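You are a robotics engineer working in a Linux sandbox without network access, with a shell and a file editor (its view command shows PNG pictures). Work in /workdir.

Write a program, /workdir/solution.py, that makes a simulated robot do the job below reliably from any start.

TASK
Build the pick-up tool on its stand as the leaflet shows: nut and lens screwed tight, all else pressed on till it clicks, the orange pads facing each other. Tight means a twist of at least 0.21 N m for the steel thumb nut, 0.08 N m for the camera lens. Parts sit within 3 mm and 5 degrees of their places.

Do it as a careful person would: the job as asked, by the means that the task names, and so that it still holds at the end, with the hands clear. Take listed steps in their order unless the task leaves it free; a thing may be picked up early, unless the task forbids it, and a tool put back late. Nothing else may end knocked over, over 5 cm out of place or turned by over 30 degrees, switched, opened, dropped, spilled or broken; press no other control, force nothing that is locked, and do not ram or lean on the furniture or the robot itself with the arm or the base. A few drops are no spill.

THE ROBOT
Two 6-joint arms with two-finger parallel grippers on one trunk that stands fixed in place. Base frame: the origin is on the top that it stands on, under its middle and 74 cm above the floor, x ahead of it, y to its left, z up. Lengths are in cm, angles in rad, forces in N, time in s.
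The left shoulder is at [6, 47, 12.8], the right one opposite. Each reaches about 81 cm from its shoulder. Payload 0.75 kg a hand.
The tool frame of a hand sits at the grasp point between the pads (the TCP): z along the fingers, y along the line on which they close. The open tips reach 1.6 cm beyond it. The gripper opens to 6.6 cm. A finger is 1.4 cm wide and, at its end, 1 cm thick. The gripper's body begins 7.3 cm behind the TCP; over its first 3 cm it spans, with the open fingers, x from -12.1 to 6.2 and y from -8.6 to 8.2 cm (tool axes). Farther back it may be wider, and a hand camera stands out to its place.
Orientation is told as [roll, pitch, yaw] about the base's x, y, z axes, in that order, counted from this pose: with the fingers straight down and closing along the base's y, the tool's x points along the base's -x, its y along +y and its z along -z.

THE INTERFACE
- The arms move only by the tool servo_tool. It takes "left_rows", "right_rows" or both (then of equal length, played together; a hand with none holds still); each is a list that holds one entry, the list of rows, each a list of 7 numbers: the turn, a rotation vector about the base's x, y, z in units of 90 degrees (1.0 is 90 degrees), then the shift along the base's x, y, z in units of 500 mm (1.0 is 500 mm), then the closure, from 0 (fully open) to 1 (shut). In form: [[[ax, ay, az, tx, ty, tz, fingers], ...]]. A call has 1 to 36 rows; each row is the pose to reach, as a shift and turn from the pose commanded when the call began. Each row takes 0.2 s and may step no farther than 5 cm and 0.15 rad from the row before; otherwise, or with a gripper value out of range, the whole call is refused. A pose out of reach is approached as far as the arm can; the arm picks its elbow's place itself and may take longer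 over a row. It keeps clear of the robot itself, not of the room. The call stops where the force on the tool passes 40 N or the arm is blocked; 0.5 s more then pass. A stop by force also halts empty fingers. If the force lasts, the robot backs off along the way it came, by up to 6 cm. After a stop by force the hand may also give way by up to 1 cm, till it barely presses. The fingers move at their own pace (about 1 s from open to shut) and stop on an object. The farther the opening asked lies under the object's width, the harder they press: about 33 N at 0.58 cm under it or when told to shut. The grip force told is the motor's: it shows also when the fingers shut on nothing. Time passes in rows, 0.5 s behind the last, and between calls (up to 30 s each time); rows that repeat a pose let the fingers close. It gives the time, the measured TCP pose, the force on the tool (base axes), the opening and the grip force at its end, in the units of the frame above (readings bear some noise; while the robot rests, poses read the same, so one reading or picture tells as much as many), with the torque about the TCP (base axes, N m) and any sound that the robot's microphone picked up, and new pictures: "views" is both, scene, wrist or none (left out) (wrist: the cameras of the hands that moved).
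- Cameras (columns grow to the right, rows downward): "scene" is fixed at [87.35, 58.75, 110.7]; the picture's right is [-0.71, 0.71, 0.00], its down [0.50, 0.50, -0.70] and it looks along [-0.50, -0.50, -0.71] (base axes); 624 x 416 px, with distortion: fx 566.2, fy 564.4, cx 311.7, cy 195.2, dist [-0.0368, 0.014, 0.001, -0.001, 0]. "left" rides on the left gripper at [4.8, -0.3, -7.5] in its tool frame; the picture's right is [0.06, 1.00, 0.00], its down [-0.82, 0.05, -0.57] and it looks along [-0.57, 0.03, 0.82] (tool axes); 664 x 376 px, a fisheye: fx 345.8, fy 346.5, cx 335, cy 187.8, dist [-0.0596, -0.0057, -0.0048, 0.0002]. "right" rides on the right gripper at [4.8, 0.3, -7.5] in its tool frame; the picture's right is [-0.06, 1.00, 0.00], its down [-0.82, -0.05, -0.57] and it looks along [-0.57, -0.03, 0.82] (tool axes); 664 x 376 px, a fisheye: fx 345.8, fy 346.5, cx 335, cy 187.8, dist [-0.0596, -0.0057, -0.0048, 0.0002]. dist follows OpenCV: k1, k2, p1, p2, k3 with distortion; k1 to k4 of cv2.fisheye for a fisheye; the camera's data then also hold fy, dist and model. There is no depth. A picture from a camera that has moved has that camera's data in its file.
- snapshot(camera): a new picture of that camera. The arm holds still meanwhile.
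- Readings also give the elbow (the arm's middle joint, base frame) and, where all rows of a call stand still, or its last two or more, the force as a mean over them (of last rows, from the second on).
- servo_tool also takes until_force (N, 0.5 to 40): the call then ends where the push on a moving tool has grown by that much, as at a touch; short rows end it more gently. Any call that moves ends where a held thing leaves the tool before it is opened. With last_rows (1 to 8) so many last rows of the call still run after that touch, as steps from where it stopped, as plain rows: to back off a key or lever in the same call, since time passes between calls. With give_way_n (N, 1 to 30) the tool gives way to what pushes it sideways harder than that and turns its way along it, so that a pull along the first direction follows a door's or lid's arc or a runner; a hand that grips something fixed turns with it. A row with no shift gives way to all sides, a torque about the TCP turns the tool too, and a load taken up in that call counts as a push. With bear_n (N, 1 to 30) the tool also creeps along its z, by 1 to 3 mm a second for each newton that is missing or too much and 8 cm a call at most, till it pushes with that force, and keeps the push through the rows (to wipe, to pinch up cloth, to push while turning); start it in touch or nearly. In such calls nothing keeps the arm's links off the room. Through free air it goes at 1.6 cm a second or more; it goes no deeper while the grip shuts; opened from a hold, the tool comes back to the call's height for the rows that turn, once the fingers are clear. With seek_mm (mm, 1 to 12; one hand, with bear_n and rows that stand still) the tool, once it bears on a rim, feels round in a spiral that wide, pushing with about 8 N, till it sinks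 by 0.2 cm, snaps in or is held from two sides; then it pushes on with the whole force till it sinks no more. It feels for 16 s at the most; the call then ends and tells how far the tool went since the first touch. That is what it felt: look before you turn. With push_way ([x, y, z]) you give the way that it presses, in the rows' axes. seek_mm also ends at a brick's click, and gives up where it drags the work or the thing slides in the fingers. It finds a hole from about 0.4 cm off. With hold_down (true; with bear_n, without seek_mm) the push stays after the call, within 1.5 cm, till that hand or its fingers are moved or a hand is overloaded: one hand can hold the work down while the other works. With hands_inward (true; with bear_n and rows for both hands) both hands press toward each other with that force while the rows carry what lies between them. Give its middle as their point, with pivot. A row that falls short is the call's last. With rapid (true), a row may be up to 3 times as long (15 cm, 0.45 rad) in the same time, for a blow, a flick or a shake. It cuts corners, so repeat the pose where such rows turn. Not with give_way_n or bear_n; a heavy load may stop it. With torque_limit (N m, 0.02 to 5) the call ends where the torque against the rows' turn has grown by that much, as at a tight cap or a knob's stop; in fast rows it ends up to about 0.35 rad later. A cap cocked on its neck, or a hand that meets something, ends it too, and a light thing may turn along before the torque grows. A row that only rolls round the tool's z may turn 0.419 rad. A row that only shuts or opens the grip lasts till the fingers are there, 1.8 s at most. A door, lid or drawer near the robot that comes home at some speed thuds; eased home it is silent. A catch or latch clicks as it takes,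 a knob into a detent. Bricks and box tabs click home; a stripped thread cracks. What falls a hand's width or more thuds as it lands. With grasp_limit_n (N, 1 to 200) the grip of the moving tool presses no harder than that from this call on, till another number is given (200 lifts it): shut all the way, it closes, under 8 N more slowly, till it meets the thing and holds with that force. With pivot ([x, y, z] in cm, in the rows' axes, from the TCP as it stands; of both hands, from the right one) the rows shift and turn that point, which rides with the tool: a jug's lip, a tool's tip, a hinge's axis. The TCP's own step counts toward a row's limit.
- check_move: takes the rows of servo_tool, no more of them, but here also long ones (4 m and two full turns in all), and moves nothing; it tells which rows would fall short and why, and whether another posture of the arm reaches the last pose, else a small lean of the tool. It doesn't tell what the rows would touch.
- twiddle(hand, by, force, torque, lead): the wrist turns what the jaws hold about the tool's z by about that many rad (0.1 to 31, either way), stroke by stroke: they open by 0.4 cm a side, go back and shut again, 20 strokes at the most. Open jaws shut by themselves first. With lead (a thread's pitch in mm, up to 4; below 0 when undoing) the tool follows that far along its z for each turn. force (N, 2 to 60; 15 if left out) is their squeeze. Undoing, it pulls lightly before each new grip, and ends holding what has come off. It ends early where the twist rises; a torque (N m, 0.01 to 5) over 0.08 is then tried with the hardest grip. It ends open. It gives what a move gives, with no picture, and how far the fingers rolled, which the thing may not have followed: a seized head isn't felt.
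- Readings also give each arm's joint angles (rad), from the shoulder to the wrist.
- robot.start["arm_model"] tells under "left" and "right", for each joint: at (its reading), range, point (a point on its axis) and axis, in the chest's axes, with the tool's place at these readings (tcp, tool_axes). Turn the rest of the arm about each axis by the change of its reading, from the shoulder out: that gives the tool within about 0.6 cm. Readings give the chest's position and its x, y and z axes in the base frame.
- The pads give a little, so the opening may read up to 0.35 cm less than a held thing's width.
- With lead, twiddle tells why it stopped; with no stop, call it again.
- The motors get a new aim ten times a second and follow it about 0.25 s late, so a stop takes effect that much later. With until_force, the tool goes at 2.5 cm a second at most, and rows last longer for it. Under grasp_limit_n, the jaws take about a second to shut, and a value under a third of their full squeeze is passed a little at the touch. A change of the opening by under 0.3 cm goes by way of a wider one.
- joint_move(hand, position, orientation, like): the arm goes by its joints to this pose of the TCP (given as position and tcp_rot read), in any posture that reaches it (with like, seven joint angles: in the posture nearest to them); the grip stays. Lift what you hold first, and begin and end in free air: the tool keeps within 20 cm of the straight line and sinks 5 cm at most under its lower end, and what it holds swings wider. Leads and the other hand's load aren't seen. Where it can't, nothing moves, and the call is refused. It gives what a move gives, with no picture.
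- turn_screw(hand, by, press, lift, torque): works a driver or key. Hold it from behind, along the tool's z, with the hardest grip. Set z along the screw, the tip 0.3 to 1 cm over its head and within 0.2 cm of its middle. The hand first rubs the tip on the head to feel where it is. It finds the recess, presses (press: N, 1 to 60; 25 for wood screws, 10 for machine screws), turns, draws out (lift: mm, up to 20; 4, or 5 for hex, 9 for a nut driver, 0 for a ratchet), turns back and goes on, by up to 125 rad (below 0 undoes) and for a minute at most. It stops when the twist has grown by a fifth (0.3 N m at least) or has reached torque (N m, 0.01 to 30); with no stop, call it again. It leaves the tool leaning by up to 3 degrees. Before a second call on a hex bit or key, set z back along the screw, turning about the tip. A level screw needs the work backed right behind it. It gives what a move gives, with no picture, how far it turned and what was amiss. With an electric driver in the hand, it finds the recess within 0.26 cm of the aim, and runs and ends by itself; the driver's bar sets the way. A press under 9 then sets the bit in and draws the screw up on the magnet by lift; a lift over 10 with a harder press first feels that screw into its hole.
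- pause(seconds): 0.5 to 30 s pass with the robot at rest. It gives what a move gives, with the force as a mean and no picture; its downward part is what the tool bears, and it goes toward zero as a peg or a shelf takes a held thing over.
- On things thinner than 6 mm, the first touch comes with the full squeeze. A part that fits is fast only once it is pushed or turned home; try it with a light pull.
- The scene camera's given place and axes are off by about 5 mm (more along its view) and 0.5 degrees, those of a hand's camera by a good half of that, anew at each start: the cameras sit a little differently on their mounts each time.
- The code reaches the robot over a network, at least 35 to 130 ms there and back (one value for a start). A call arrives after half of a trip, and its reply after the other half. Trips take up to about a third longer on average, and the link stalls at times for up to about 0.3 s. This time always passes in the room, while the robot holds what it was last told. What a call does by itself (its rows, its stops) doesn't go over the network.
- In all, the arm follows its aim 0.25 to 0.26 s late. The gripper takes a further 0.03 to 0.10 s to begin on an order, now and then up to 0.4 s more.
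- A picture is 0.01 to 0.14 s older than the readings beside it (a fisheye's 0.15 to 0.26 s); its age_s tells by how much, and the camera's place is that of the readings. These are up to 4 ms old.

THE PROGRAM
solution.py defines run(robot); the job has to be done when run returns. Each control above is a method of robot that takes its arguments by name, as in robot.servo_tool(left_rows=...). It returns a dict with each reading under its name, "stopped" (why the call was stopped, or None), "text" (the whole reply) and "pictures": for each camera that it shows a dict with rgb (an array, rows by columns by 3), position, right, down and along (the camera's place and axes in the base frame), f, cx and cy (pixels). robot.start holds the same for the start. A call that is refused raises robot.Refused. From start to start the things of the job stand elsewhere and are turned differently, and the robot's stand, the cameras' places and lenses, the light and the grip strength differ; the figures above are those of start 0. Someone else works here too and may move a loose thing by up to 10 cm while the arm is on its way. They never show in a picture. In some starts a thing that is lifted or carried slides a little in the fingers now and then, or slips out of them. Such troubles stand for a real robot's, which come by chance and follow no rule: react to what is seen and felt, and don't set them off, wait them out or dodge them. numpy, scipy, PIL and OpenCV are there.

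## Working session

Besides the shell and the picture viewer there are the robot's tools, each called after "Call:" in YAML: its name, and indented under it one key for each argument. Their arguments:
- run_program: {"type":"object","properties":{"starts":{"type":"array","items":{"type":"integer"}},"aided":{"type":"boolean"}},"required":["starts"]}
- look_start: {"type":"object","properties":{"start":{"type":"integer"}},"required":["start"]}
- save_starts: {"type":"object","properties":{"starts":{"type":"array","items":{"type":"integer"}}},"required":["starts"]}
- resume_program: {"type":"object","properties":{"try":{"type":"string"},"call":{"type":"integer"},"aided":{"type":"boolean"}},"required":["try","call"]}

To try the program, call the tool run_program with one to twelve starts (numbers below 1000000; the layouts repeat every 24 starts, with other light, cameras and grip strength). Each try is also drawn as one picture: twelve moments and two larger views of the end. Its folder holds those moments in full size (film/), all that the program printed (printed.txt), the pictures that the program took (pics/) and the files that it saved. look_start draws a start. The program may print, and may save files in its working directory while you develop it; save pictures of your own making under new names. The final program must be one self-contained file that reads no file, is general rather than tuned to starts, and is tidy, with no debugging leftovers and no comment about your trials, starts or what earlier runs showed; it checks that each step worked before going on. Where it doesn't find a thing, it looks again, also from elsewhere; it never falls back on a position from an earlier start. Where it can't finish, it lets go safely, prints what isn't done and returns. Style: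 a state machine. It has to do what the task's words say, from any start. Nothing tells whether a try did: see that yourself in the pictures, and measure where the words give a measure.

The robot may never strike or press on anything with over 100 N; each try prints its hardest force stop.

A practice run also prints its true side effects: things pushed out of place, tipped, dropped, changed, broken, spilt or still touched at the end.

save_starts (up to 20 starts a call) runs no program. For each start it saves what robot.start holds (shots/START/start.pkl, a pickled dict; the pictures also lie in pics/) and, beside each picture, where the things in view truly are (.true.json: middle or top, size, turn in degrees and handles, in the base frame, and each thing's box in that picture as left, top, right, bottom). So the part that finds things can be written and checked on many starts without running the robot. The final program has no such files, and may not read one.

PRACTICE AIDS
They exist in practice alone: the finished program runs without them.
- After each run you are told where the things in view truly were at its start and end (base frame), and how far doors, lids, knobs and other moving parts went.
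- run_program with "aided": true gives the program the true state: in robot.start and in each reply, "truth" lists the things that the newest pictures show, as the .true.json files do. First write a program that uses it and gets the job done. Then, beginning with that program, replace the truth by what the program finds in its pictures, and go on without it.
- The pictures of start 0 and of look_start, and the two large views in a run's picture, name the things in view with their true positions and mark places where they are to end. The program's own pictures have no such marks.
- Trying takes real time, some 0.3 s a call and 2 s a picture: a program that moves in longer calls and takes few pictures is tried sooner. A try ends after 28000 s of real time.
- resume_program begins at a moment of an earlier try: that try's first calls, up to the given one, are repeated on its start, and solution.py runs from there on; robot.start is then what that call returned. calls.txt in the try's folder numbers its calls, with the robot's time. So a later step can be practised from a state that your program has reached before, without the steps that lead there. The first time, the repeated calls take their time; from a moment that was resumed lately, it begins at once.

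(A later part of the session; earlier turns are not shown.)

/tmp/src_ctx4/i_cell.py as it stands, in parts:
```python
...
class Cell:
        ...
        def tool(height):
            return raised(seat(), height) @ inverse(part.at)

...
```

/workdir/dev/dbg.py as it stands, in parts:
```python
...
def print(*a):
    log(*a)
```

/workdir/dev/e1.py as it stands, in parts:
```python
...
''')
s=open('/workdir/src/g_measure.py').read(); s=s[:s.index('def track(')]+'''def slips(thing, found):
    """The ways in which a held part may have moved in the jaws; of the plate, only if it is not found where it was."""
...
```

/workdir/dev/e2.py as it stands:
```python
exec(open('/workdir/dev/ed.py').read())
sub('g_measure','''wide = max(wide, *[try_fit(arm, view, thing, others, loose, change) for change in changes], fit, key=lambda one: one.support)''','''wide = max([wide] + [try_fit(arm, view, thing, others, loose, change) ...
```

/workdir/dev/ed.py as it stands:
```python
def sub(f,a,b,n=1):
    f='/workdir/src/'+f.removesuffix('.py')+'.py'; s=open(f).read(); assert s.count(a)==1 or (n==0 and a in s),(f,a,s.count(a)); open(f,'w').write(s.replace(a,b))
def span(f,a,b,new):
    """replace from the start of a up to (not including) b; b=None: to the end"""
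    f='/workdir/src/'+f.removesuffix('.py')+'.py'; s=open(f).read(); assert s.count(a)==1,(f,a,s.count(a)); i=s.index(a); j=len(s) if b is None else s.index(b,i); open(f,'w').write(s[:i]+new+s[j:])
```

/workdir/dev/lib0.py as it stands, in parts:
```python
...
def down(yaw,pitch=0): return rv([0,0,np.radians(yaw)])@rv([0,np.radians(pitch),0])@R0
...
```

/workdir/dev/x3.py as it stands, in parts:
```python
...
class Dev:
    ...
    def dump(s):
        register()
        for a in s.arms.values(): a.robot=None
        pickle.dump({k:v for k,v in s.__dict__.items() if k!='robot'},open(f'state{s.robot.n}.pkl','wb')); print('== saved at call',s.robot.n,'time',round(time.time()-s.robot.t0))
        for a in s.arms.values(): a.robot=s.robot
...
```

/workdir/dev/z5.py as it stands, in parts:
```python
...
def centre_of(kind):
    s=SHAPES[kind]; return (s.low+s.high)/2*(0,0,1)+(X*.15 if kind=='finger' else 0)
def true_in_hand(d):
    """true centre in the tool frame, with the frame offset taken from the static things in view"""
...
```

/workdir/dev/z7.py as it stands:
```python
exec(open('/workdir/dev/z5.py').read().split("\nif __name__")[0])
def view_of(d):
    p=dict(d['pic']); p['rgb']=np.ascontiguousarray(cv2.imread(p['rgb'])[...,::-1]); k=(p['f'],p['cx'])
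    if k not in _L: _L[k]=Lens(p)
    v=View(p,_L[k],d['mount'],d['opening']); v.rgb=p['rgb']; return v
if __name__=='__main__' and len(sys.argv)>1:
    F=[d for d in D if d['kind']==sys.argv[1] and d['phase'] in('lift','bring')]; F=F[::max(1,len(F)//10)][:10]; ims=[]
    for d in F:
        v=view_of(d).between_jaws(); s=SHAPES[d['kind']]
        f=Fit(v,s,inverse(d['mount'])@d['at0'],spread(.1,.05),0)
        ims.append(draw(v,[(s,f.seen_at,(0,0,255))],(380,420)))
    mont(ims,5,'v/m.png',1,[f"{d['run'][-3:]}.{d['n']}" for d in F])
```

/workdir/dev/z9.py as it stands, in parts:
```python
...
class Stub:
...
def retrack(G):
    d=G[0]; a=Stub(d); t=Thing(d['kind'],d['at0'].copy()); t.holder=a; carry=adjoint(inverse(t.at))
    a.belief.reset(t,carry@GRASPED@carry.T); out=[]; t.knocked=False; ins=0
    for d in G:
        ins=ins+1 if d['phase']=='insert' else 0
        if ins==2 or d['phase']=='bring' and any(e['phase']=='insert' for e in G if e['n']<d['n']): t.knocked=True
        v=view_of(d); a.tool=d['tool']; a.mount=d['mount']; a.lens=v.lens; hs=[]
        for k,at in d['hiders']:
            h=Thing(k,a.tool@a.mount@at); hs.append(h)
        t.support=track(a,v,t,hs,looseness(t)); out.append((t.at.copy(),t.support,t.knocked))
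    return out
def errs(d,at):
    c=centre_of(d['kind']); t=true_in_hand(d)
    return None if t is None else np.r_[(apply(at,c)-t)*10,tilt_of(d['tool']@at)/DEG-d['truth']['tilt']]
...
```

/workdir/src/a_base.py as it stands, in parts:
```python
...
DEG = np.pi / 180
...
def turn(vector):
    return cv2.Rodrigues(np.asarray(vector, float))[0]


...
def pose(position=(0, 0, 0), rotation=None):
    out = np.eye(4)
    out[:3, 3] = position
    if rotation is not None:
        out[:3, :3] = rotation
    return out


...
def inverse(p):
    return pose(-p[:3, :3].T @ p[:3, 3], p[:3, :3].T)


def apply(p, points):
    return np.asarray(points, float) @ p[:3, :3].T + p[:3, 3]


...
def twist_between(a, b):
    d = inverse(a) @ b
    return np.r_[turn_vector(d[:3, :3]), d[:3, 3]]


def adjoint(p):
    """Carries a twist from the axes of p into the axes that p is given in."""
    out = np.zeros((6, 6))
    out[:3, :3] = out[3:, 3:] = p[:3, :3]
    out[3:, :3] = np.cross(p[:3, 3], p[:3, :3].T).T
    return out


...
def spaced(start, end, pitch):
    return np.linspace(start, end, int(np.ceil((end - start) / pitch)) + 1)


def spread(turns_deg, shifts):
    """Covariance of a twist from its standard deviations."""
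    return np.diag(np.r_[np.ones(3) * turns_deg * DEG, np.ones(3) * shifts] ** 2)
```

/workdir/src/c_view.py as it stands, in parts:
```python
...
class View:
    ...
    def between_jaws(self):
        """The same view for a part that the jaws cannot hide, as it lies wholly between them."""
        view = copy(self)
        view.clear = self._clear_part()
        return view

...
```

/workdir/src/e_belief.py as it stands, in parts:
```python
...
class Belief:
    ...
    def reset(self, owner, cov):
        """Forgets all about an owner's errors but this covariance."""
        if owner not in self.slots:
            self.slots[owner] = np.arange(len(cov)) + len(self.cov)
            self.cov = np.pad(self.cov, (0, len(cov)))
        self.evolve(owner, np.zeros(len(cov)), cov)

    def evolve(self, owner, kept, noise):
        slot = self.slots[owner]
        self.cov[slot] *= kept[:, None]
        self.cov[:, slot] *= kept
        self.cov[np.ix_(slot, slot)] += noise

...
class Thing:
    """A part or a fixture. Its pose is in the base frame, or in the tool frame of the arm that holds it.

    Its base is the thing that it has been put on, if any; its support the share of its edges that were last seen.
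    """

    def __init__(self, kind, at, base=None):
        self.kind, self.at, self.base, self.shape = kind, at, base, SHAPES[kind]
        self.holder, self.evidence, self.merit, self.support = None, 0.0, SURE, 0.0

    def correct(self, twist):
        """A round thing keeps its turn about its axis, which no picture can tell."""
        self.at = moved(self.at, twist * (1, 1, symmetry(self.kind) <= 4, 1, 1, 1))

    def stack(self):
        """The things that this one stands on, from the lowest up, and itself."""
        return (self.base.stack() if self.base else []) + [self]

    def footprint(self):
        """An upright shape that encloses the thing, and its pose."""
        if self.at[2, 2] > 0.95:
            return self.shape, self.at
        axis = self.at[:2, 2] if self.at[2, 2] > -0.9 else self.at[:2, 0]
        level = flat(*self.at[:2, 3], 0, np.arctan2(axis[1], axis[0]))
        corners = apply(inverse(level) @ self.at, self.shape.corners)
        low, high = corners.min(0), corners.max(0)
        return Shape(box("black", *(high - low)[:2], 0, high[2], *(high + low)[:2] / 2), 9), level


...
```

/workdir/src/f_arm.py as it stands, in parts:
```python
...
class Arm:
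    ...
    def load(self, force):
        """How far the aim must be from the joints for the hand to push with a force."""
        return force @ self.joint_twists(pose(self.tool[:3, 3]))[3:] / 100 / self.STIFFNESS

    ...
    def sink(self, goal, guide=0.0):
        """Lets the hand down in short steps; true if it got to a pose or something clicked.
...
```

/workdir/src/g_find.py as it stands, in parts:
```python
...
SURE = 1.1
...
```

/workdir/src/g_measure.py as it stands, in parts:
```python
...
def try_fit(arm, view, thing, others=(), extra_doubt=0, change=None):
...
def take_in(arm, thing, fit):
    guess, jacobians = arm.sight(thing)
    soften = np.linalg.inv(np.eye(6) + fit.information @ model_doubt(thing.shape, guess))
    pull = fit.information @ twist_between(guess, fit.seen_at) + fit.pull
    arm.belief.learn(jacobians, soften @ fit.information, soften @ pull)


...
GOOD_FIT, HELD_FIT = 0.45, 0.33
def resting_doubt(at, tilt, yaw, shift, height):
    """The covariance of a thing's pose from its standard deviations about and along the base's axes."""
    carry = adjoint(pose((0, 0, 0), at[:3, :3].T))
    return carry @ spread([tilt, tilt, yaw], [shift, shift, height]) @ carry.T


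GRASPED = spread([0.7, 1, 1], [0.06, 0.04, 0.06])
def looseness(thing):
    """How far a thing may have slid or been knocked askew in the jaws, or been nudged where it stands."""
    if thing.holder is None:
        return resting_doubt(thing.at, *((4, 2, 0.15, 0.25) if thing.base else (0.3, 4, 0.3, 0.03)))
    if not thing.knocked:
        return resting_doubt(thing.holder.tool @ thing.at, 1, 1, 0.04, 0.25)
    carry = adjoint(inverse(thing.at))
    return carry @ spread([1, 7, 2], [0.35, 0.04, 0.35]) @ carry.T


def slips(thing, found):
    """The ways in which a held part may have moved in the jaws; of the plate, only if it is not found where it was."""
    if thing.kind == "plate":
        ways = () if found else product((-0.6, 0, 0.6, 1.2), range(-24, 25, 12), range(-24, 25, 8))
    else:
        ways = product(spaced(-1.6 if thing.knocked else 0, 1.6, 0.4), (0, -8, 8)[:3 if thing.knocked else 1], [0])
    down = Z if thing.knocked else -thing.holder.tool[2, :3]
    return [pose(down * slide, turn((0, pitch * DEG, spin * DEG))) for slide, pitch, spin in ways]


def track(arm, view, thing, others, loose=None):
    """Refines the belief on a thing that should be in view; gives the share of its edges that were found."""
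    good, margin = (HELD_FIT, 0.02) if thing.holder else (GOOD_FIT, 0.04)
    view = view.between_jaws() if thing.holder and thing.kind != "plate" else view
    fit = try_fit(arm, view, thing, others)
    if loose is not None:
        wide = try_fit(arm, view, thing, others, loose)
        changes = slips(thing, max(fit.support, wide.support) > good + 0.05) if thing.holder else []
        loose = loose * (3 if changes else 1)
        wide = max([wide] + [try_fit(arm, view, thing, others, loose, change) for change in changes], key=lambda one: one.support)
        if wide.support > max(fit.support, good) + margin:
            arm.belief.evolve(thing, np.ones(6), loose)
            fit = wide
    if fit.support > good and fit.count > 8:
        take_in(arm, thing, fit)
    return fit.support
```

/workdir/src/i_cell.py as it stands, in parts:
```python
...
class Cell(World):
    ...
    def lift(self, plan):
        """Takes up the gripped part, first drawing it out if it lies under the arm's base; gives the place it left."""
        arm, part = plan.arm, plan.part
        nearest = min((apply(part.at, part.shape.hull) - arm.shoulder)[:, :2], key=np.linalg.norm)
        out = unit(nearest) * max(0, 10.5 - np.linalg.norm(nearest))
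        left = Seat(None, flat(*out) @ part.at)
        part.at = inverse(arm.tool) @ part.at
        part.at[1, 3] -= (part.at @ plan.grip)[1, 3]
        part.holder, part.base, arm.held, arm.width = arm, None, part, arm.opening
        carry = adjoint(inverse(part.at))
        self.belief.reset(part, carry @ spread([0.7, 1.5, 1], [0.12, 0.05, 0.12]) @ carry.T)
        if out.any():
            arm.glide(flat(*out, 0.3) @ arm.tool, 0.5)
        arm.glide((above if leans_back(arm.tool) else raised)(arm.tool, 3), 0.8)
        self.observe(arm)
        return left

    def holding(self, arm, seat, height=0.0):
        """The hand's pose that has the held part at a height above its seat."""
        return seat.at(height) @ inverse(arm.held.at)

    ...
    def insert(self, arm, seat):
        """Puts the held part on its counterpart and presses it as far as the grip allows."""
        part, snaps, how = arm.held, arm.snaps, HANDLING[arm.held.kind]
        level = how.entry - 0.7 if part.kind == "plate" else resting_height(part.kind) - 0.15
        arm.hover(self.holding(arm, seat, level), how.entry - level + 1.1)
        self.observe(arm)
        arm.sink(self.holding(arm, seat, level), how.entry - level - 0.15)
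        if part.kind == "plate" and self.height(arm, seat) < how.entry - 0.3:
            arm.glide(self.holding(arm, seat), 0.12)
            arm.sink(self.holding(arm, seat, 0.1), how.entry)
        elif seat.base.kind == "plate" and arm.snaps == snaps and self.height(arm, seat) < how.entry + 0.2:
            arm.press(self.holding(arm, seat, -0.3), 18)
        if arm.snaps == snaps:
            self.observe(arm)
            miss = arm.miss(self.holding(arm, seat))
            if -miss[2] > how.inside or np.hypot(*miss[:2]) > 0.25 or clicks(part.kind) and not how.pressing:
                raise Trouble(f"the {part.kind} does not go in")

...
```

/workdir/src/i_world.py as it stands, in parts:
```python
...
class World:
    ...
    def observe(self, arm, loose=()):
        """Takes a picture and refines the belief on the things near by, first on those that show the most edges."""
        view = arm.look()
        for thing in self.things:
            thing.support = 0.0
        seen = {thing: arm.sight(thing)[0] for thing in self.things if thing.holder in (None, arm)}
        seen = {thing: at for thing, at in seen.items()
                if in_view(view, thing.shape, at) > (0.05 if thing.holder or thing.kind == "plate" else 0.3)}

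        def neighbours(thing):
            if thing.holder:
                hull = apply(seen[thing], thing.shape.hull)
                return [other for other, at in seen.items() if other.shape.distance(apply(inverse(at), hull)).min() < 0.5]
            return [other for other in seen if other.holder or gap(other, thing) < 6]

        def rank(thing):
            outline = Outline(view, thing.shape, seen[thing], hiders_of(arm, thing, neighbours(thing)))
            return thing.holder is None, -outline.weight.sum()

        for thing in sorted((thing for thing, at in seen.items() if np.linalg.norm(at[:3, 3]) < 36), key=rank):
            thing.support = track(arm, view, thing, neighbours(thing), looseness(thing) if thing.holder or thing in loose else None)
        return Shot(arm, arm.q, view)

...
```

```bash
cd /workdir && cat > /tmp/e.py <<'EOF'
exec(open('/workdir/dev/ed.py').read())
span('g_measure.py','def slips(thing, found):',None,'''def slips(thing, found):
    """The ways in which a held part may have moved in the jaws; of the plate, only if it is not found where it was."""
    if not thing.knocked:
        return [pose(-slide * thing.holder.tool[2, :3]) for slide in spaced(0.4, 1.6, 0.4)]
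    if thing.kind == "plate":
        ways = () if found else product((-0.6, 0, 0.6, 1.2), range(-24, 25, 12), range(-24, 25, 8))
    else:
        ways = product(spaced(-1.6, 1.2, 0.4), (0, -8, 8), [0])
    return [pose(Z * slide, turn((0, pitch * DEG, spin * DEG))) for slide, pitch, spin in ways]


def track(arm, view, thing, others, loose=False):
    """Refines the belief on a thing that should be in view; gives the share of its edges that were found.

    A held part that is not found where it may have slid to is taken to have been knocked.
    """
    good, margin = (HELD_FIT, 0.02) if thing.holder else (GOOD_FIT, 0.04)
    view = view.between_jaws() if thing.holder and thing.kind != "plate" else view
    fit = try_fit(arm, view, thing, others)
    if loose or thing.holder:
        doubt = looseness(thing)
        wide = try_fit(arm, view, thing, others, doubt)
        changes = slips(thing, max(fit.support, wide.support) > good + 0.05) if thing.holder else []
        doubt = doubt * (3 if changes and thing.knocked else 1)
        wide = max([wide] + [try_fit(arm, view, thing, others, doubt, change) for change in changes], key=lambda one: one.support)
        if thing.holder and not thing.knocked and max(fit.support, wide.support) < GOOD_FIT:
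            thing.knocked = True
            return track(arm, view, thing, others)
        if wide.support > max(fit.support, good) + margin:
            arm.belief.evolve(thing, np.ones(6), doubt)
            fit = wide
    if fit.support > good and fit.count > 8:
        take_in(arm, thing, fit)
    return fit.support
''')
sub('g_measure.py','resting_doubt(thing.holder.tool @ thing.at, 1, 1, 0.04, 0.25)','resting_doubt(thing.holder.tool @ thing.at, 1, 1, 0.04, 0.4)')
sub('e_belief.py','''    Its base is the thing that it has been put on, if any; its support the share of its edges that were last seen.
''','''    Its base is the thing that it has been put on, if any; its support the share of its edges that were last seen.
    A held part that has been knocked may have turned in the jaws; else it can only have slid down.
''')
sub('e_belief.py','self.holder, self.evidence, self.merit, self.support = None, 0.0, SURE, 0.0','self.holder, self.knocked, self.evidence, self.merit, self.support = None, False, 0.0, SURE, 0.0')
sub('i_world.py','track(arm, view, thing, neighbours(thing), looseness(thing) if thing.holder or thing in loose else None)','track(arm, view, thing, neighbours(thing), thing in loose)')
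sub('i_cell.py','''        part.holder, part.base, arm.held, arm.width = arm, None, part, arm.opening
''','''        part.holder, part.base, part.knocked, arm.held, arm.width = arm, None, part.kind == "plate", part, arm.opening
''')
sub('i_cell.py','carry @ spread([0.7, 1.5, 1], [0.12, 0.05, 0.12]) @ carry.T','carry @ GRASPED @ carry.T')
sub('i_cell.py','''        arm.sink(self.holding(arm, seat, level), how.entry - level - 0.15)
''','''        part.knocked = True
        arm.sink(self.holding(arm, seat, level), how.entry - level - 0.15)
''')
EOF
python3 /tmp/e.py; sed -i 's/track(a,v,t,hs,looseness(t))/track(a,v,t,hs)/; s/t.knocked=False; ins=0/t.knocked=t.kind=="plate"; ins=0/' dev/z9.py; ps aux | grep z4 | head -3; time (python3 dev/z9.py 0 > /tmp/a0.txt & python3 dev/z9.py 1 > /tmp/a1.txt; wait); cat /tmp/a0.txt /tmp/a1.txt
```

```text
agent     8014  0.0  0.0   4320  2672 ?        S    23:28   0:00 grep z4
147 750 cup brin   new [ 0.  0. -0. -0.] 0.59     old [-2.  0.  3.  1.] 0.62 c0 [ 0.  0. -0. -0.]
147 752 cup inse   new [ 0.  0. -0.  0.] 0.64     old [-2. -0.  3. -2.] 0.63 c0 [ 0. -0. -0. -0.]
147 762 cup inse K new [-0.  0.  1. -2.] 0.63     old [-1. -0.  2. -2.] 0.61 c0 [  2.   0.   0. -10.]
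147 1073 ring l inse K new [-0.  0.  0. -0.] 0.55     old [-0.  0.  0. -0.] 0.55 c0 [-1. -0. 10. -1.]
148 388 grippe brin K new [-0.  0. -4.  0.] 0.39 BAD old [-0.  0. -4.  0.] 0.39 c0 [ 1.  0. -4.  0.]
148 390 grippe inse K new [-0.  1. -4.  1.] 0.38 BAD old [-1.  1. -4.  1.] 0.38 c0 [ 0.  1. -3.  0.]
148 473 lens inse K new [1. 0. 0. 0.] 0.37     old [1. 0. 0. 0.] 0.37 c0 [1. 0. 4. 1.]
148 648 cup inse K new [ 0. -1. -0.  1.] 0.76     old [-1. -1.  1.  0.] 0.70 c0 [ 2. -1. -0. -5.]
151 495 grippe brin K new [-1.  0. -4. -0.] 0.44 BAD old [-0.  0. -4. -0.] 0.44 c0 [-1.  0. -3. -0.]
151 497 grippe inse K new [-1.  0. -5.  1.] 0.44 BAD old [-0.  0. -5.  1.] 0.44 c0 [-1.  0. -4.  0.]
151 578 lens inse K new [ 1.  0. -0.  0.] 0.37     old [ 1.  0. -0.  0.] 0.37 c0 [ 1. -0.  5.  1.]
151 824 cup brin K new [-1.  1.  1. -5.] 0.50 BAD old [-2.  1.  3. -4.] 0.53 c0 [ 0.  1. -1. -6.]
151 826 cup inse K new [-1.  1.  0. -2.] 0.62     old [-2.  0.  2. -2.] 0.70 c0 [ 0.  2. -2.  1.]
151 836 cup inse K new [ 0. -0. -0.  1.] 0.68     old [-2. -0.  2. -1.] 0.67 c0 [ 1.  1. -1. -2.]
152 377 grippe brin K new [ 1.  1. -5. -0.] 0.43 BAD old [ 1.  1. -5. -0.] 0.43 c0 [ 0.  1. -4. -0.]
152 379 grippe inse K new [ 1.  0. -4. -0.] 0.45 BAD old [ 1.  0. -4. -0.] 0.45 c0 [ 1.  0. -4.  0.]
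152 656 cup inse   new [-0. -1. -0.  1.] 0.76     old [-2. -1.  2. -2.] 0.64 c0 [-1. -1.  1.  0.]
152 665 cup inse K new [-0. -0. -1.  0.] 0.71     old [-2. -0.  1. -2.] 0.61 c0 [-0. -0.  0. -5.]
152 774 finger set_   new [14. -0.  8. -2.] 0.60 BAD old [ 2. -0. -2. -5.] 0.61 c0 [ 1. -0. -1. -2.]
152 869 ring l inse K new [-1.  0. -0. -0.] 0.55     old [-1.  0. -0. -0.] 0.55 c0 [-1. -0.  6.  0.]
153 342 vacuum brin   new [-0.  0.  0.  0.] 0.52     old [0. 0. 0. 0.] 0.52 c0 [ 0.  0. -5. -0.]
153 344 vacuum inse   new [-0.  0.  1. -0.] 0.53     old [-0.  0.  1. -0.] 0.53 c0 [ 0.  0. -4.  0.]
153 583 cup brin   new [-1.  0.  0. -0.] 0.62     old [-2.  0.  2. -0.] 0.60 c0 [-0.  0.  0. -0.]
153 585 cup inse   new [-0.  0.  1.  0.] 0.54     old [-2. -0.  3.  1.] 0.53 c0 [-0.  0.  1.  0.]
153 944 ring l inse K new [-0.  0. -0.  0.] 0.56     old [-0.  0. -0.  0.] 0.56 c0 [-1.  0.  7. -1.]
154 457 blue c set_   new [-0. -0.  1. -2.] 0.52     old [-1. -0.  1. -2.] 0.53 c0 [-3. -0.  0. -1.]
154 1129 lens inse K new [1. 0. 0. 0.] 0.39     old [1. 0. 0. 0.] 0.39 c0 [-1.  0.  3.  1.]
154 1317 cup inse   new [-1.  0. -1.  1.] 0.65     old [-2.  0. -0.  1.] 0.66 c0 [-1.  1. -1.  1.]
160 367 grippe brin K new [ 0.  0. -4. -0.] 0.43 BAD old [ 0.  0. -4. -0.] 0.43 c0 [-0.  0. -3. -0.]
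160 369 grippe inse K new [ 1. -1. -4.  0.] 0.42 BAD old [ 1. -1. -4.  0.] 0.42 c0 [ 1. -1. -3.  1.]
160 452 lens inse K new [-0.  0.  1.  1.] 0.34     old [-0.  0.  1.  1.] 0.34 c0 [-1.  0.  3.  1.]
160 792 finger brin   new [-1. -0.  0. -0.] 0.64     old [-2. -0.  1.  0.] 0.66 c0 [-1. -0.  1. -0.]
161 315 vacuum brin   new [-2.  0.  6.  2.] 0.52 BAD old [-1.  0.  1.  1.] 0.50 c0 [-0.  0.  1.  0.]
161 317 vacuum inse   new [-2.  0.  6.  2.] 0.53 BAD old [-1.  0.  0.  0.] 0.53 c0 [-1.  0.  0. -0.]
161 402 camera brin   new [-2.  0.  2.  0.] 0.50 BAD old [-2.  0.  1.  0.] 0.50 c0 [-1. -0.  2.  1.]
161 589 cup brin   new [-1. -0.  0.  0.] 0.55     old [-4.  0.  4. 10.] 0.61 c0 [-0. -0.  1.  0.]
161 591 cup inse   new [-1.  1.  0. -0.] 0.57     old [-3.  1.  3.  2.] 0.58 c0 [-1.  1.  1.  0.]
161 603 cup inse K new [-1.  1.  0.  0.] 0.59     old [-2.  1.  3.  2.] 0.59 c0 [-0.  1.  0.  0.]
161 781 ring l inse K new [-1. -0. -0. -0.] 0.56     old [-1. -0. -0. -0.] 0.57 c0 [-0. -0. 10. -1.]
163 742 grippe brin K new [-1. -0. -5. -0.] 0.41 BAD old [-1. -0. -5. -0.] 0.41 c0 [-2. -0. -5. -0.]
163 744 grippe inse K new [-0.  0. -4.  0.] 0.43 BAD old [-0.  0. -4.  0.] 0.43 c0 [-1.  0. -4. -0.]
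163 763 grippe inse K new [-2. -0. -4. -1.] 0.39 BAD old [-1. -0. -4. -0.] 0.38 c0 [ -3.  -0.   1. -13.]
163 768 grippe brin K new [-1. -0. -5. -0.] 0.46 BAD old [-1. -0. -5. -0.] 0.46 c0 [-3. -1.  0. 13.]
163 770 grippe inse K new [-1.  1. -4.  0.] 0.44 BAD old [-1.  1. -4.  0.] 0.44 c0 [-3.  0.  1. 12.]
163 835 lens brin K new [1. 0. 0. 0.] 0.40     old [2. 0. 0. 0.] 0.40 c0 [ 1. -0.  1.  0.]
163 846 lens inse K new [ 1.  0. -0.  0.] 0.38     old [ 1.  0. -0.  0.] 0.38 c0 [-0. -0.  3.  1.]
163 1624 diffus brin   new [ 0. -1. -1. -0.] 0.71     old [ 0. -1. -1.  0.] 0.72 c0 [-0. -1. -4. -2.]
163 1626 diffus inse   new [ 1. -1. -1.  0.] 0.71     old [ 1. -1. -1.  0.] 0.70 c0 [ 0. -1. -4. -2.]
blue coupling  12 rms new [0.4 0.4 0.6 1.3] old [0.5 0.4 0.6 1.8] med new [0.4 0.2 0.5 0.5] old [0.2 0.2 0.3 0.6]
vacuum block   10 rms new [1.  0.4 2.7 0.9] old [0.6 0.4 0.6 0.5] med new [0.3 0.2 0.5 0.4] old [0.2 0.2 0.3 0.3]
lens           21 rms new [0.7 0.4 0.5 0.4] old [0.7 0.4 0.5 0.4] med new [0.5 0.1 0.3 0.3] old [0.6 0.1 0.4 0.3]
cup            20 rms new [0.5 0.5 0.7 1.5] old [1.8 0.5 2.3 2.8] med new [0.4 0.4 0.4 0.6] old [1.6 0.3 2.4 1.7]
finger         20 rms new [3.2 0.4 2.2 0.6] old [0.7 0.4 1.2 1.2] med new [0.4 0.3 1.2 0.4] old [0.4 0.3 1.2 0.4]
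ring light     12 rms new [0.6 0.3 0.3 0.2] old [0.6 0.4 0.3 0.2] med new [0.5 0.2 0.3 0.2] old [0.5 0.2 0.3 0.2]
nut            15 rms new [0.7 0.5 0.5 0.5] old [0.7 0.5 0.5 0.4] med new [0.6 0.4 0.3 0.3] old [0.6 0.4 0.4 0.3]
red coupling   10 rms new [0.6 0.3 0.5 0.4] old [0.7 0.3 0.9 1.2] med new [0.3 0.3 0.6 0.3] old [0.7 0.2 0.5 0.6]
gripper body   13 rms new [0.8 0.4 4.2 0.4] old [0.7 0.4 4.3 0.3] med new [0.5 0.4 4.  0.3] old [0.6 0.4 4.1 0.2]
diffuser       12 rms new [0.6 0.4 0.7 0.3] old [0.6 0.4 0.7 0.3] med new [0.3 0.3 0.7 0.3] old [0.3 0.3 0.8 0.3]
camera         8 rms new [0.8 0.4 1.2 0.3] old [0.8 0.4 1.2 0.3] med new [0.3 0.4 1.  0.2] old [0.4 0.4 1.1 0.2]
147 332 red co inse K new [ 0. -0.  1.  2.] 0.53     old [ 0. -0.  1.  2.] 0.52 c0 [-2. -0.  6.  0.]
147 706 cup brin   new [-0.  1. -1.  0.] 0.58     old [-2.  0.  2.  0.] 0.56 c0 [-0.  1. -1.  0.]
147 708 cup inse   new [-1.  0.  0.  1.] 0.50     old [-2. -0.  2.  0.] 0.53 c0 [-0. -0. -0.  0.]
147 718 cup inse K new [-1.  0. -0.  1.] 0.55     old [-2.  0.  1.  1.] 0.59 c0 [-0.  0. -1.  0.]
148 357 vacuum brin   new [-1.  0.  1. -0.] 0.55     old [-1.  0.  1. -0.] 0.52 c0 [-1.  0. -4. -1.]
148 359 vacuum inse   new [-1. -0.  1. -0.] 0.55     old [-1. -0.  1. -0.] 0.55 c0 [-1. -0. -3. -1.]
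148 592 cup inse   new [-0.  1.  1.  0.] 0.53     old [-1.  1.  3.  1.] 0.51 c0 [-0.  1.  0. -0.]
148 603 cup inse K new [-0.  1.  0. -1.] 0.55     old [-1.  1.  3. -1.] 0.52 c0 [-0.  1.  0. -2.]
148 831 finger inse K new [-1. -0.  3.  3.] 0.68 BAD old [-1. -0.  3.  3.] 0.68 c0 [ 1. -0.  7. -5.]
148 837 finger brin K new [-0.  0.  2. -3.] 0.67     old [-0.  0.  2. -3.] 0.67 c0 [0. 0. 7. 5.]
148 839 finger inse K new [-0.  1.  1.  0.] 0.68     old [-0.  1.  1.  0.] 0.68 c0 [1. 1. 7. 6.]
148 851 finger inse K new [-1.  0.  1. -1.] 0.74     old [-1.  0.  1. -1.] 0.74 c0 [ 0.  0. 15.  5.]
148 857 finger brin K new [ 0.  1.  1. -1.] 0.73     old [ 0.  1.  1. -1.] 0.73 c0 [ 1.  1. 15. 10.]
148 859 finger inse K new [-0. -0.  2.  0.] 0.66     old [-0. -0.  2.  0.] 0.67 c0 [ 0. -0. 16. 11.]
148 874 finger inse K new [-1. -1.  1. -1.] 0.69     old [-1. -1.  1. -1.] 0.69 c0 [ 1. -0. 16.  9.]
148 964 ring l inse K new [-1. -0. -0. -0.] 0.54     old [-1. -0. -0. -0.] 0.54 c0 [-1. -0.  7. -0.]
151 750 cup inse   new [-0. -0.  0.  0.] 0.59     old [-2. -0.  2.  1.] 0.60 c0 [ 0. -0.  0. -0.]
151 761 cup inse K new [-0. -1.  2. -3.] 0.58     old [-2. -1.  4. -3.] 0.58 c0 [ 2. -1. -0. -4.]
151 767 cup brin K new [-1. -0.  1. -2.] 0.65     old [-2. -0.  3. -2.] 0.58 c0 [ 1. -0. -0. -2.]
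151 769 cup inse K new [-0. -0. -1.  1.] 0.66     old [-2. -0.  2.  0.] 0.65 c0 [ 1. -1. -0.  0.]
151 778 cup inse K new [-0.  0.  2. -0.] 0.57     old [-2.  0.  5. -2.] 0.59 c0 [ 1.  1.  4. -8.]
151 975 ring l inse K new [ 0. -1.  0.  0.] 0.51     old [ 0. -1.  0.  0.] 0.51 c0 [-1. -1.  8.  0.]
152 589 cup brin   new [-1.  1.  0.  0.] 0.51     old [-3.  1.  3.  0.] 0.49 c0 [-0.  1. -0.  0.]
152 591 cup inse   new [-1.  1.  0.  0.] 0.54     old [-2.  1.  3.  0.] 0.58 c0 [ 0.  1. -0.  0.]
152 601 cup inse K new [-1.  1.  3. -1.] 0.57 BAD old [-3.  1.  5. -2.] 0.59 c0 [ 2.  1.  1. -7.]
152 607 cup brin K new [-1.  0.  2. -1.] 0.60     old [-2.  0.  5. -1.] 0.58 c0 [2. 1. 1. 3.]
152 609 cup inse K new [-3.  0.  1.  7.] 0.57 BAD old [-3.  0.  4.  0.] 0.54 c0 [1. 1. 0. 2.]
152 620 cup inse K new [-2.  0.  2. 10.] 0.58 BAD old [-2.  0.  5. -3.] 0.54 c0 [2. 1. 1. 2.]
152 818 finger inse   new [-0. -0.  2.  0.] 0.73     old [-1. -0.  2.  0.] 0.72 c0 [-1. -0.  3. -0.]
153 375 grippe brin K new [-1.  1. -4. -0.] 0.40 BAD old [-1.  1. -5. -0.] 0.39 c0 [-0.  1. -4. -0.]
153 377 grippe inse K new [-0.  1. -4.  0.] 0.40 BAD old [-0.  1. -5.  0.] 0.40 c0 [-0.  1. -4.  0.]
153 442 lens brin   new [ 0.  0. -1. -0.] 0.46     old [ 0.  0. -1. -0.] 0.45 c0 [-0.  0. -7. -0.]
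153 444 lens inse   new [ 0. -0. -0.  0.] 0.45     old [ 0. -0. -0.  0.] 0.45 c0 [-0. -0. -7.  0.]
153 458 lens inse K new [ 0.  0. -0.  0.] 0.44     old [ 0.  0. -0.  0.] 0.43 c0 [-0.  0. -4.  0.]
153 799 cup brin   new [-0. -0.  1.  1.] 0.78     old [-1. -0.  2.  0.] 0.76 c0 [-1. -0.  3.  0.]
153 801 cup inse   new [-0.  0.  1.  1.] 0.74     old [-1.  0.  2.  0.] 0.73 c0 [-1.  0.  3.  0.]
153 888 finger brin   new [-1.  0.  2. -0.] 0.62     old [-2.  0.  2. -0.] 0.61 c0 [-1.  0.  1. -0.]
154 317 blue c brin   new [-0. -1.  0. -0.] 0.53     old [ -4.  -0.   2. -14.] 0.70 c0 [-0. -1.  1. -0.]
154 319 blue c inse   new [-0. -0.  1.  0.] 0.50     old [ -4.   0.   2. -11.] 0.70 c0 [-0. -1.  1.  0.]
154 341 blue c inse K new [ -4.  -0.   9. -24.] 0.10 BAD old [  2.   0.  12. -32.] 0.42 c0 [ -4.  -1.   9. -24.]
154 346 blue c set_ K new [  2.   1.   3. -25.] 0.35 BAD old [  2.   3.  12. -30.] 0.50 c0 [ -4.   0.   9. -15.]
154 500 blue c inse   new [-0.  0.  1. -1.] 0.57     old [-4. -0.  2. 13.] 0.63 c0 [-1.  0.  1. -1.]
154 516 blue c inse K new [  1.   0.   9. -58.] 0.12 BAD old [ -3.  -0.   9. -50.] 0.15 c0 [  1.   0.   9. -58.]
154 521 blue c set_ K new [  5.   1.  10. -45.] 0.41 BAD old [ -2.   0.   7. -46.] 0.09 c0 [  2.   1.   7. -35.]
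154 607 blue c brin   new [-0.  0.  1. -0.] 0.53     old [ -4.  -0.   1. -15.] 0.61 c0 [-0.  0.  2.  0.]
154 609 blue c inse   new [-0.  0. -0.  0.] 0.54     old [ -4.  -0.   0. -12.] 0.62 c0 [-0.  0.  1.  0.]
154 630 blue c inse K new [-5. -0.  7. -7.] 0.12 BAD old [ -3.  -0.   9. -19.] 0.37 c0 [-5.  0.  8. -7.]
154 635 blue c brin K new [ 7. -0.  6. -8.] 0.48 BAD old [-0. -0.  0. -2.] 0.72 c0 [ -5.  -0.   7. -14.]
154 640 blue c set_ K new [ 8. -1.  3. 42.] 0.60 BAD old [-0. -1. -2. -1.] 0.49 c0 [-5. -0.  6. 32.]
154 832 grippe brin K new [-1. -0. -4.  0.] 0.47 BAD old [-1. -0. -4.  0.] 0.47 c0 [-1.  0. -4.  0.]
154 834 grippe inse K new [-1. -0. -4.  1.] 0.46 BAD old [-1. -0. -4.  1.] 0.46 c0 [-1. -1. -4.  0.]
154 1497 ring l inse K new [0. 0. 0. 1.] 0.64     old [0. 0. 0. 1.] 0.64 c0 [-1. -0.  9.  1.]
160 402 camera brin   new [-2.  0.  1.  0.] 0.48 BAD old [-2.  0.  1.  0.] 0.48 c0 [-1.  0.  1. -0.]
160 683 cup brin   new [-1. -0.  1. -0.] 0.73     old [-3. -0.  3. -1.] 0.69 c0 [-1. -0.  1. -0.]
160 697 cup inse K new [-1. -0.  1. -1.] 0.70     old [-1. -0.  3.  3.] 0.65 c0 [-0. -0.  1. -1.]
160 1134 ring l inse K new [-1. -1.  1.  0.] 0.52     old [-1. -1.  1.  0.] 0.52 c0 [-1. -1.  8.  1.]
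161 348 grippe brin K new [ 0.  0. -5. -0.] 0.43 BAD old [ 0.  0. -5. -0.] 0.43 c0 [ 1.  0. -5. -0.]
161 350 grippe inse K new [ 0.  0. -4.  1.] 0.41 BAD old [ 0.  0. -4.  1.] 0.41 c0 [ 1.  0. -5.  1.]
161 452 lens inse K new [ 0. -0. -0.  0.] 0.40     old [ 0. -0. -0.  0.] 0.40 c0 [-1. -0.  4.  0.]
161 634 cup brin   new [ 0. -1.  0.  0.] 0.71     old [-1. -1.  3. -2.] 0.71 c0 [ 1. -1.  0.  0.]
161 647 cup inse K new [-0. -0. -1. -1.] 0.69     old [-1. -0.  1. -1.] 0.67 c0 [ 1. -0. -0. -6.]
162 412 grippe brin K new [-0. -0. -4. -0.] 0.44 BAD old [ 0. -0. -4. -0.] 0.44 c0 [-0. -0. -4. -0.]
162 414 grippe inse K new [-0.  0. -5.  0.] 0.46 BAD old [-0.  0. -5.  0.] 0.47 c0 [-0.  0. -4. -0.]
162 493 lens inse K new [ 1.  0. -0.  0.] 0.37     old [ 1.  0. -0.  0.] 0.37 c0 [0. 0. 3. 0.]
162 864 ring l inse K new [ 0.  0. -0. -0.] 0.55     old [ 0.  0. -0. -0.] 0.55 c0 [-1. -0.  8. -0.]
163 1340 cup inse K new [-1.  0. -1.  0.] 0.72     old [-2.  0.  1.  0.] 0.71 c0 [ 0. -0.  1. -8.]
163 1558 ring l inse   new [-2. -0. -0. -0.] 0.56 BAD old [-2. -0. -1. -0.] 0.57 c0 [-2. -0.  1.  0.]
163 1575 ring l inse K new [-2. -0.  1. -1.] 0.65 BAD old [-2. -0.  1. -1.] 0.65 c0 [-2. -1.  8. -1.]
nut            15 rms new [0.5 0.3 0.4 0.5] old [0.5 0.3 0.4 0.5] med new [0.3 0.2 0.3 0.3] old [0.4 0.2 0.3 0.3]
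red coupling   11 rms new [0.3 0.3 0.9 0.7] old [0.4 0.3 1.  0.8] med new [0.2 0.2 0.5 0.2] old [0.5 0.2 0.7 0.4]
camera         12 rms new [0.9 0.4 1.1 0.4] old [0.9 0.4 1.1 0.4] med new [0.7 0.3 1.  0.3] old [0.8 0.3 1.1 0.3]
cup            32 rms new [0.9 0.5 1.1 2.4] old [1.7 0.5 2.9 1.4] med new [0.4 0.3 0.7 0.6] old [1.5 0.3 2.4 0.7]
finger         24 rms new [0.7 0.4 1.6 0.9] old [0.7 0.4 1.5 1. ] med new [0.5 0.3 1.5 0.3] old [0.5 0.3 1.4 0.5]
diffuser       8 rms new [0.4 0.3 0.7 0.4] old [0.4 0.3 0.8 0.4] med new [0.2 0.3 0.5 0.3] old [0.2 0.3 0.6 0.3]
blue coupling  21 rms new [ 3.   0.4  4.2 20.1] old [ 2.3  0.6  5.  19.2] med new [0.6 0.2 1.  0.4] old [1.1 0.2 1.1 2. ]
vacuum block   10 rms new [0.6 0.4 0.8 0.4] old [0.6 0.4 0.7 0.3] med new [0.5 0.3 0.5 0.3] old [0.5 0.3 0.6 0.3]
ring light     18 rms new [0.8 0.5 0.5 0.4] old [0.8 0.5 0.5 0.4] med new [0.7 0.3 0.4 0.3] old [0.7 0.3 0.4 0.3]
gripper body   8 rms new [0.4 0.5 4.5 0.4] old [0.4 0.5 4.6 0.4] med new [0.3 0.4 4.4 0.3] old [0.3 0.4 4.5 0.3]
lens           11 rms new [0.6 0.5 0.3 1.3] old [0.7 0.5 0.4 1.3] med new [0.5 0.4 0.3 0.3] old [0.6 0.4 0.2 0.3]
real	2m35.736s
user	2m41.730s
sys	0m4.390s
```

```bash
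cd /workdir && cat > dev/z10.py <<'EOF'
exec(open('/workdir/dev/z9.py').read().rsplit("\nif __name__",1)[0])
part=int(sys.argv[1])
for i,(key,G) in enumerate(groupby(D,lambda d:(d['run'],d['id']))):
    G=list(G)
    if G[0]['kind']=='plate' or i%2!=part: continue
    for j,d in enumerate(G[:3]):
        a=Stub(d); t=Thing(d['kind'],d['at0'].copy()); t.holder=a; carry=adjoint(inverse(t.at)); a.belief.reset(t,carry@GRASPED@carry.T)
        v=view_of(d).between_jaws(); a.lens=v.lens
        f=try_fit(a,v,t); L=looseness(t); W=[try_fit(a,v,t,(),L)]+[try_fit(a,v,t,(),L,c) for c in slips(t,True)]
        w=max(W,key=lambda f:f.support); mv=(a.mount@w.seen_at-t.at)[:3,3]*10; tr=true_in_hand(d); tr=None if tr is None else ((tr-apply(t.at,centre_of(t.kind)))*10).round(0)
        if w.support>f.support+.015 and np.linalg.norm(mv)>1.5 or max(w.support,f.support)<.42 and t.kind not in('lens','gripper body'): print(d['run'][-3:],d['n'],t.kind[:6],d['phase'][:4],'%.2f -> %.2f'%(f.support,w.support),mv.round(0),'true',tr,flush=True)
EOF
time (python3 dev/z10.py 0 > /tmp/a0.txt & python3 dev/z10.py 1 > /tmp/a1.txt; wait); cat /tmp/a0.txt /tmp/a1.txt | sort -k3,3
```

```text
152 271 blue c lift 0.42 -> 0.42 [-0.  0. -0.] true [-0.  0.  0.]
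154 563 blue c lift 0.38 -> 0.39 [-0. -0. -1.] true None
154 566 blue c set_ 0.40 -> 0.41 [-0. -0. -1.] true [ 0.  0. -2.]
154 604 blue c lift 0.55 -> 0.57 [ 1. -0. -2.] true [ 1.  0. -1.]
163 625 blue c lift 0.48 -> 0.49 [ 1.  0. -1.] true [-3. -2.  0.]
151 824 cup brin 0.41 -> 0.47 [-1. -1.  2.] true [-0. -1.  1.]
151 826 cup inse 0.39 -> 0.45 [-0. -1.  2.] true [-0. -2.  2.]
153 795 cup lift 0.64 -> 0.69 [ 0.  0. -2.] true [ 0.  1. -2.]
153 799 cup brin 0.74 -> 0.78 [ 1.  0. -3.] true [ 1.  0. -3.]
153 801 cup inse 0.69 -> 0.73 [ 1.  0. -2.] true [ 1. -0. -3.]
154 1265 cup lift 0.63 -> 0.72 [ 1. -0. -3.] true None
154 1271 cup inse 0.50 -> 0.51 [ 0.  0. -1.] true [ 0.  0. -1.]
147 841 finger lift 0.79 -> 0.84 [-1. -1.  2.] true [-0.  0. -0.]
148 813 finger lift 0.69 -> 0.72 [-2. -0.  1.] true [ 1. -2.  0.]
148 819 finger inse 0.65 -> 0.68 [-1.  0.  1.] true [-1. -0. -1.]
152 774 finger set_ 0.54 -> 0.61 [13. -1.  8.] true [-1.  0.  1.]
165 356 grippe lift 0.18 -> 0.43 [-1.  0. 15.] true [-2. -1. 19.]
165 359 grippe brin 0.18 -> 0.48 [-1. -0. 15.] true [-1. -0. 20.]
165 361 grippe inse 0.19 -> 0.47 [-1. -0. 15.] true [-1.  0. 19.]
153 442 lens brin 0.19 -> 0.46 [0. 0. 7.] true [ 0. -0.  7.]
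153 444 lens inse 0.19 -> 0.45 [0. 0. 7.] true [0. 0. 7.]
153 307 red co brin 0.50 -> 0.53 [ 1. -0. -1.] true [ 1. -0. -1.]
165 767 ring l inse 0.32 -> 0.35 [-1.  0.  3.] true [-1.  0.  2.]
148 357 vacuum brin 0.40 -> 0.55 [-0. -0.  4.] true [ 1. -0.  4.]
148 359 vacuum inse 0.41 -> 0.55 [-0. -0.  4.] true [1. 0. 3.]
153 342 vacuum brin 0.34 -> 0.52 [ 0. -0.  5.] true [-0. -0.  5.]
153 344 vacuum inse 0.35 -> 0.52 [-0. -0.  5.] true [-0. -0.  4.]
real	0m33.111s
user	1m3.367s
sys	0m1.116s
```

```bash
cd /workdir && cat > dev/z11.py <<'EOF'
exec(open('/workdir/dev/z9.py').read().rsplit("\nif __name__",1)[0])
part=int(sys.argv[1]); OUT=[]
for i,(key,G) in enumerate(groupby(D,lambda d:(d['run'],d['id']))):
    G=list(G)
    if G[0]['kind'].split()[-1] not in ('coupling','cup','finger') or i%2!=part: continue
    for j,d in enumerate(G):
        if j==0 or true_in_hand(d) is None: continue
        a=Stub(d); t=Thing(d['kind'],d['at0'].copy()); t.holder=a; t.knocked=True; carry=adjoint(inverse(t.at)); a.belief.reset(t,carry@GRASPED@carry.T)
        v=view_of(d).between_jaws(); a.lens=v.lens; hs=[Thing(k,a.tool@a.mount@at) for k,at in d['hiders']]
        L=looseness(t); W=[try_fit(a,v,t,hs),try_fit(a,v,t,hs,L)]+[try_fit(a,v,t,hs,3*L,c) for c in slips(t,True)]
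        OUT.append((d['run'][-3:],d['n'],d['kind'],j,[(w.support,w.count,twist_between(t.at,a.mount@w.seen_at),errs(d,a.mount@w.seen_at)) for w in W]))
pickle.dump(OUT,open(f'/tmp/z11_{part}.pkl','wb'))
EOF
time (python3 dev/z11.py 0 & python3 dev/z11.py 1; wait)
cat > dev/z12.py <<'EOF'
import pickle,numpy as np
np.set_printoptions(precision=1,suppress=True,linewidth=170)
O=pickle.load(open('/tmp/z11_0.pkl','rb'))+pickle.load(open('/tmp/z11_1.pkl','rb'))
def run(power,tp,sp,margin,show=False):
    E={}
    for r,n,k,j,W in O:
        c0=max(W[0][1],1e-6)
        sc=[s*min(1,c/c0)**power-tp*np.degrees(np.linalg.norm(t[:3]))-sp*np.linalg.norm(t[3:]) for s,c,t,e in W]
        b=1+int(np.argmax(sc[1:]))
        if W[b][0]<.35 or sc[b]<sc[0]+margin: b=0
        e=W[b][3]; bad=np.abs(e[:2]).max()>1.6 or abs(e[2])>3.5 or abs(e[3])>5
        if bad and show: print(r,n,k,j,b,e,'%.2f/%.0f'%W[b][:2],'plain',W[0][3],'%.2f/%.0f'%W[0][:2])
        E.setdefault(k.split()[-1],[]).append(bad)
    return {k:(int(sum(v)),len(v)) for k,v in E.items()}
for power in (0,.5,1):
    for tp,sp in ((0,0),(.003,0),(.006,0),(.003,.04),(.006,.04)):
        print(power,tp,sp,run(power,tp,sp,.02))
run(1,.003,0,.02,True)
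EOF
python3 dev/z12.py
```

```text
0 0 0 {'coupling': (13, 58), 'cup': (5, 58), 'finger': (1, 48)}
0 0.003 0 {'coupling': (11, 58), 'cup': (3, 58), 'finger': (1, 48)}
0 0.006 0 {'coupling': (9, 58), 'cup': (1, 58), 'finger': (1, 48)}
0 0.003 0.04 {'coupling': (9, 58), 'cup': (2, 58), 'finger': (1, 48)}
0 0.006 0.04 {'coupling': (9, 58), 'cup': (1, 58), 'finger': (1, 48)}
0.5 0 0 {'coupling': (8, 58), 'cup': (5, 58), 'finger': (1, 48)}
0.5 0.003 0 {'coupling': (7, 58), 'cup': (3, 58), 'finger': (1, 48)}
0.5 0.006 0 {'coupling': (7, 58), 'cup': (2, 58), 'finger': (1, 48)}
0.5 0.003 0.04 {'coupling': (7, 58), 'cup': (3, 58), 'finger': (1, 48)}
0.5 0.006 0.04 {'coupling': (7, 58), 'cup': (2, 58), 'finger': (1, 48)}
1 0 0 {'coupling': (7, 58), 'cup': (5, 58), 'finger': (1, 48)}
1 0.003 0 {'coupling': (7, 58), 'cup': (3, 58), 'finger': (1, 48)}
1 0.006 0 {'coupling': (7, 58), 'cup': (2, 58), 'finger': (1, 48)}
1 0.003 0.04 {'coupling': (7, 58), 'cup': (3, 58), 'finger': (1, 48)}
1 0.006 0.04 {'coupling': (7, 58), 'cup': (2, 58), 'finger': (1, 48)}
147 762 cup 3 0 [ 1.3  0.  -0.  -8.5] 0.56/48 plain [ 1.3  0.  -0.  -8.5] 0.56/48
151 824 cup 1 19 [-0.9  0.9  1.2 -5.1] 0.51/52 plain [ 0.   1.1 -0.2 -6.7] 0.41/52
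148 592 cup 2 15 [1.2 0.9 0.  5.1] 0.58/48 plain [-0.2  0.7  0.8  0.5] 0.53/48
148 874 finger 9 10 [-0.9 -0.6 11.1 -0.4] 0.56/70 plain [-0.2 -0.5 15.9  9.5] 0.18/57
154 341 blue coupling 3 0 [ -5.3  -0.5   8.8 -24.3] 0.15/70 plain [ -5.3  -0.5   8.8 -24.3] 0.15/70
154 346 blue coupling 4 0 [ -4.4   0.8   9.2 -15.9] 0.13/70 plain [ -4.4   0.8   9.2 -15.9] 0.13/70
154 516 blue coupling 3 0 [  2.    0.4   8.8 -57. ] 0.20/74 plain [  2.    0.4   8.8 -57. ] 0.20/74
154 521 blue coupling 4 0 [  1.9   0.7   6.8 -35.1] 0.22/73 plain [  1.9   0.7   6.8 -35.1] 0.22/73
154 630 blue coupling 3 0 [-5.  -0.3  8.5 -7.9] 0.18/70 plain [-5.  -0.3  8.5 -7.9] 0.18/70
154 635 blue coupling 4 2 [ -3.1   0.4 -10.4 -13.5] 0.36/80 plain [ -4.5  -0.2   7.2 -14.4] 0.17/71
154 640 blue coupling 5 0 [-4.8 -0.9  6.9 31.4] 0.18/70 plain [-4.8 -0.9  6.9 31.4] 0.18/70
real	0m40.434s
user	1m8.826s
sys	0m1.254s
```

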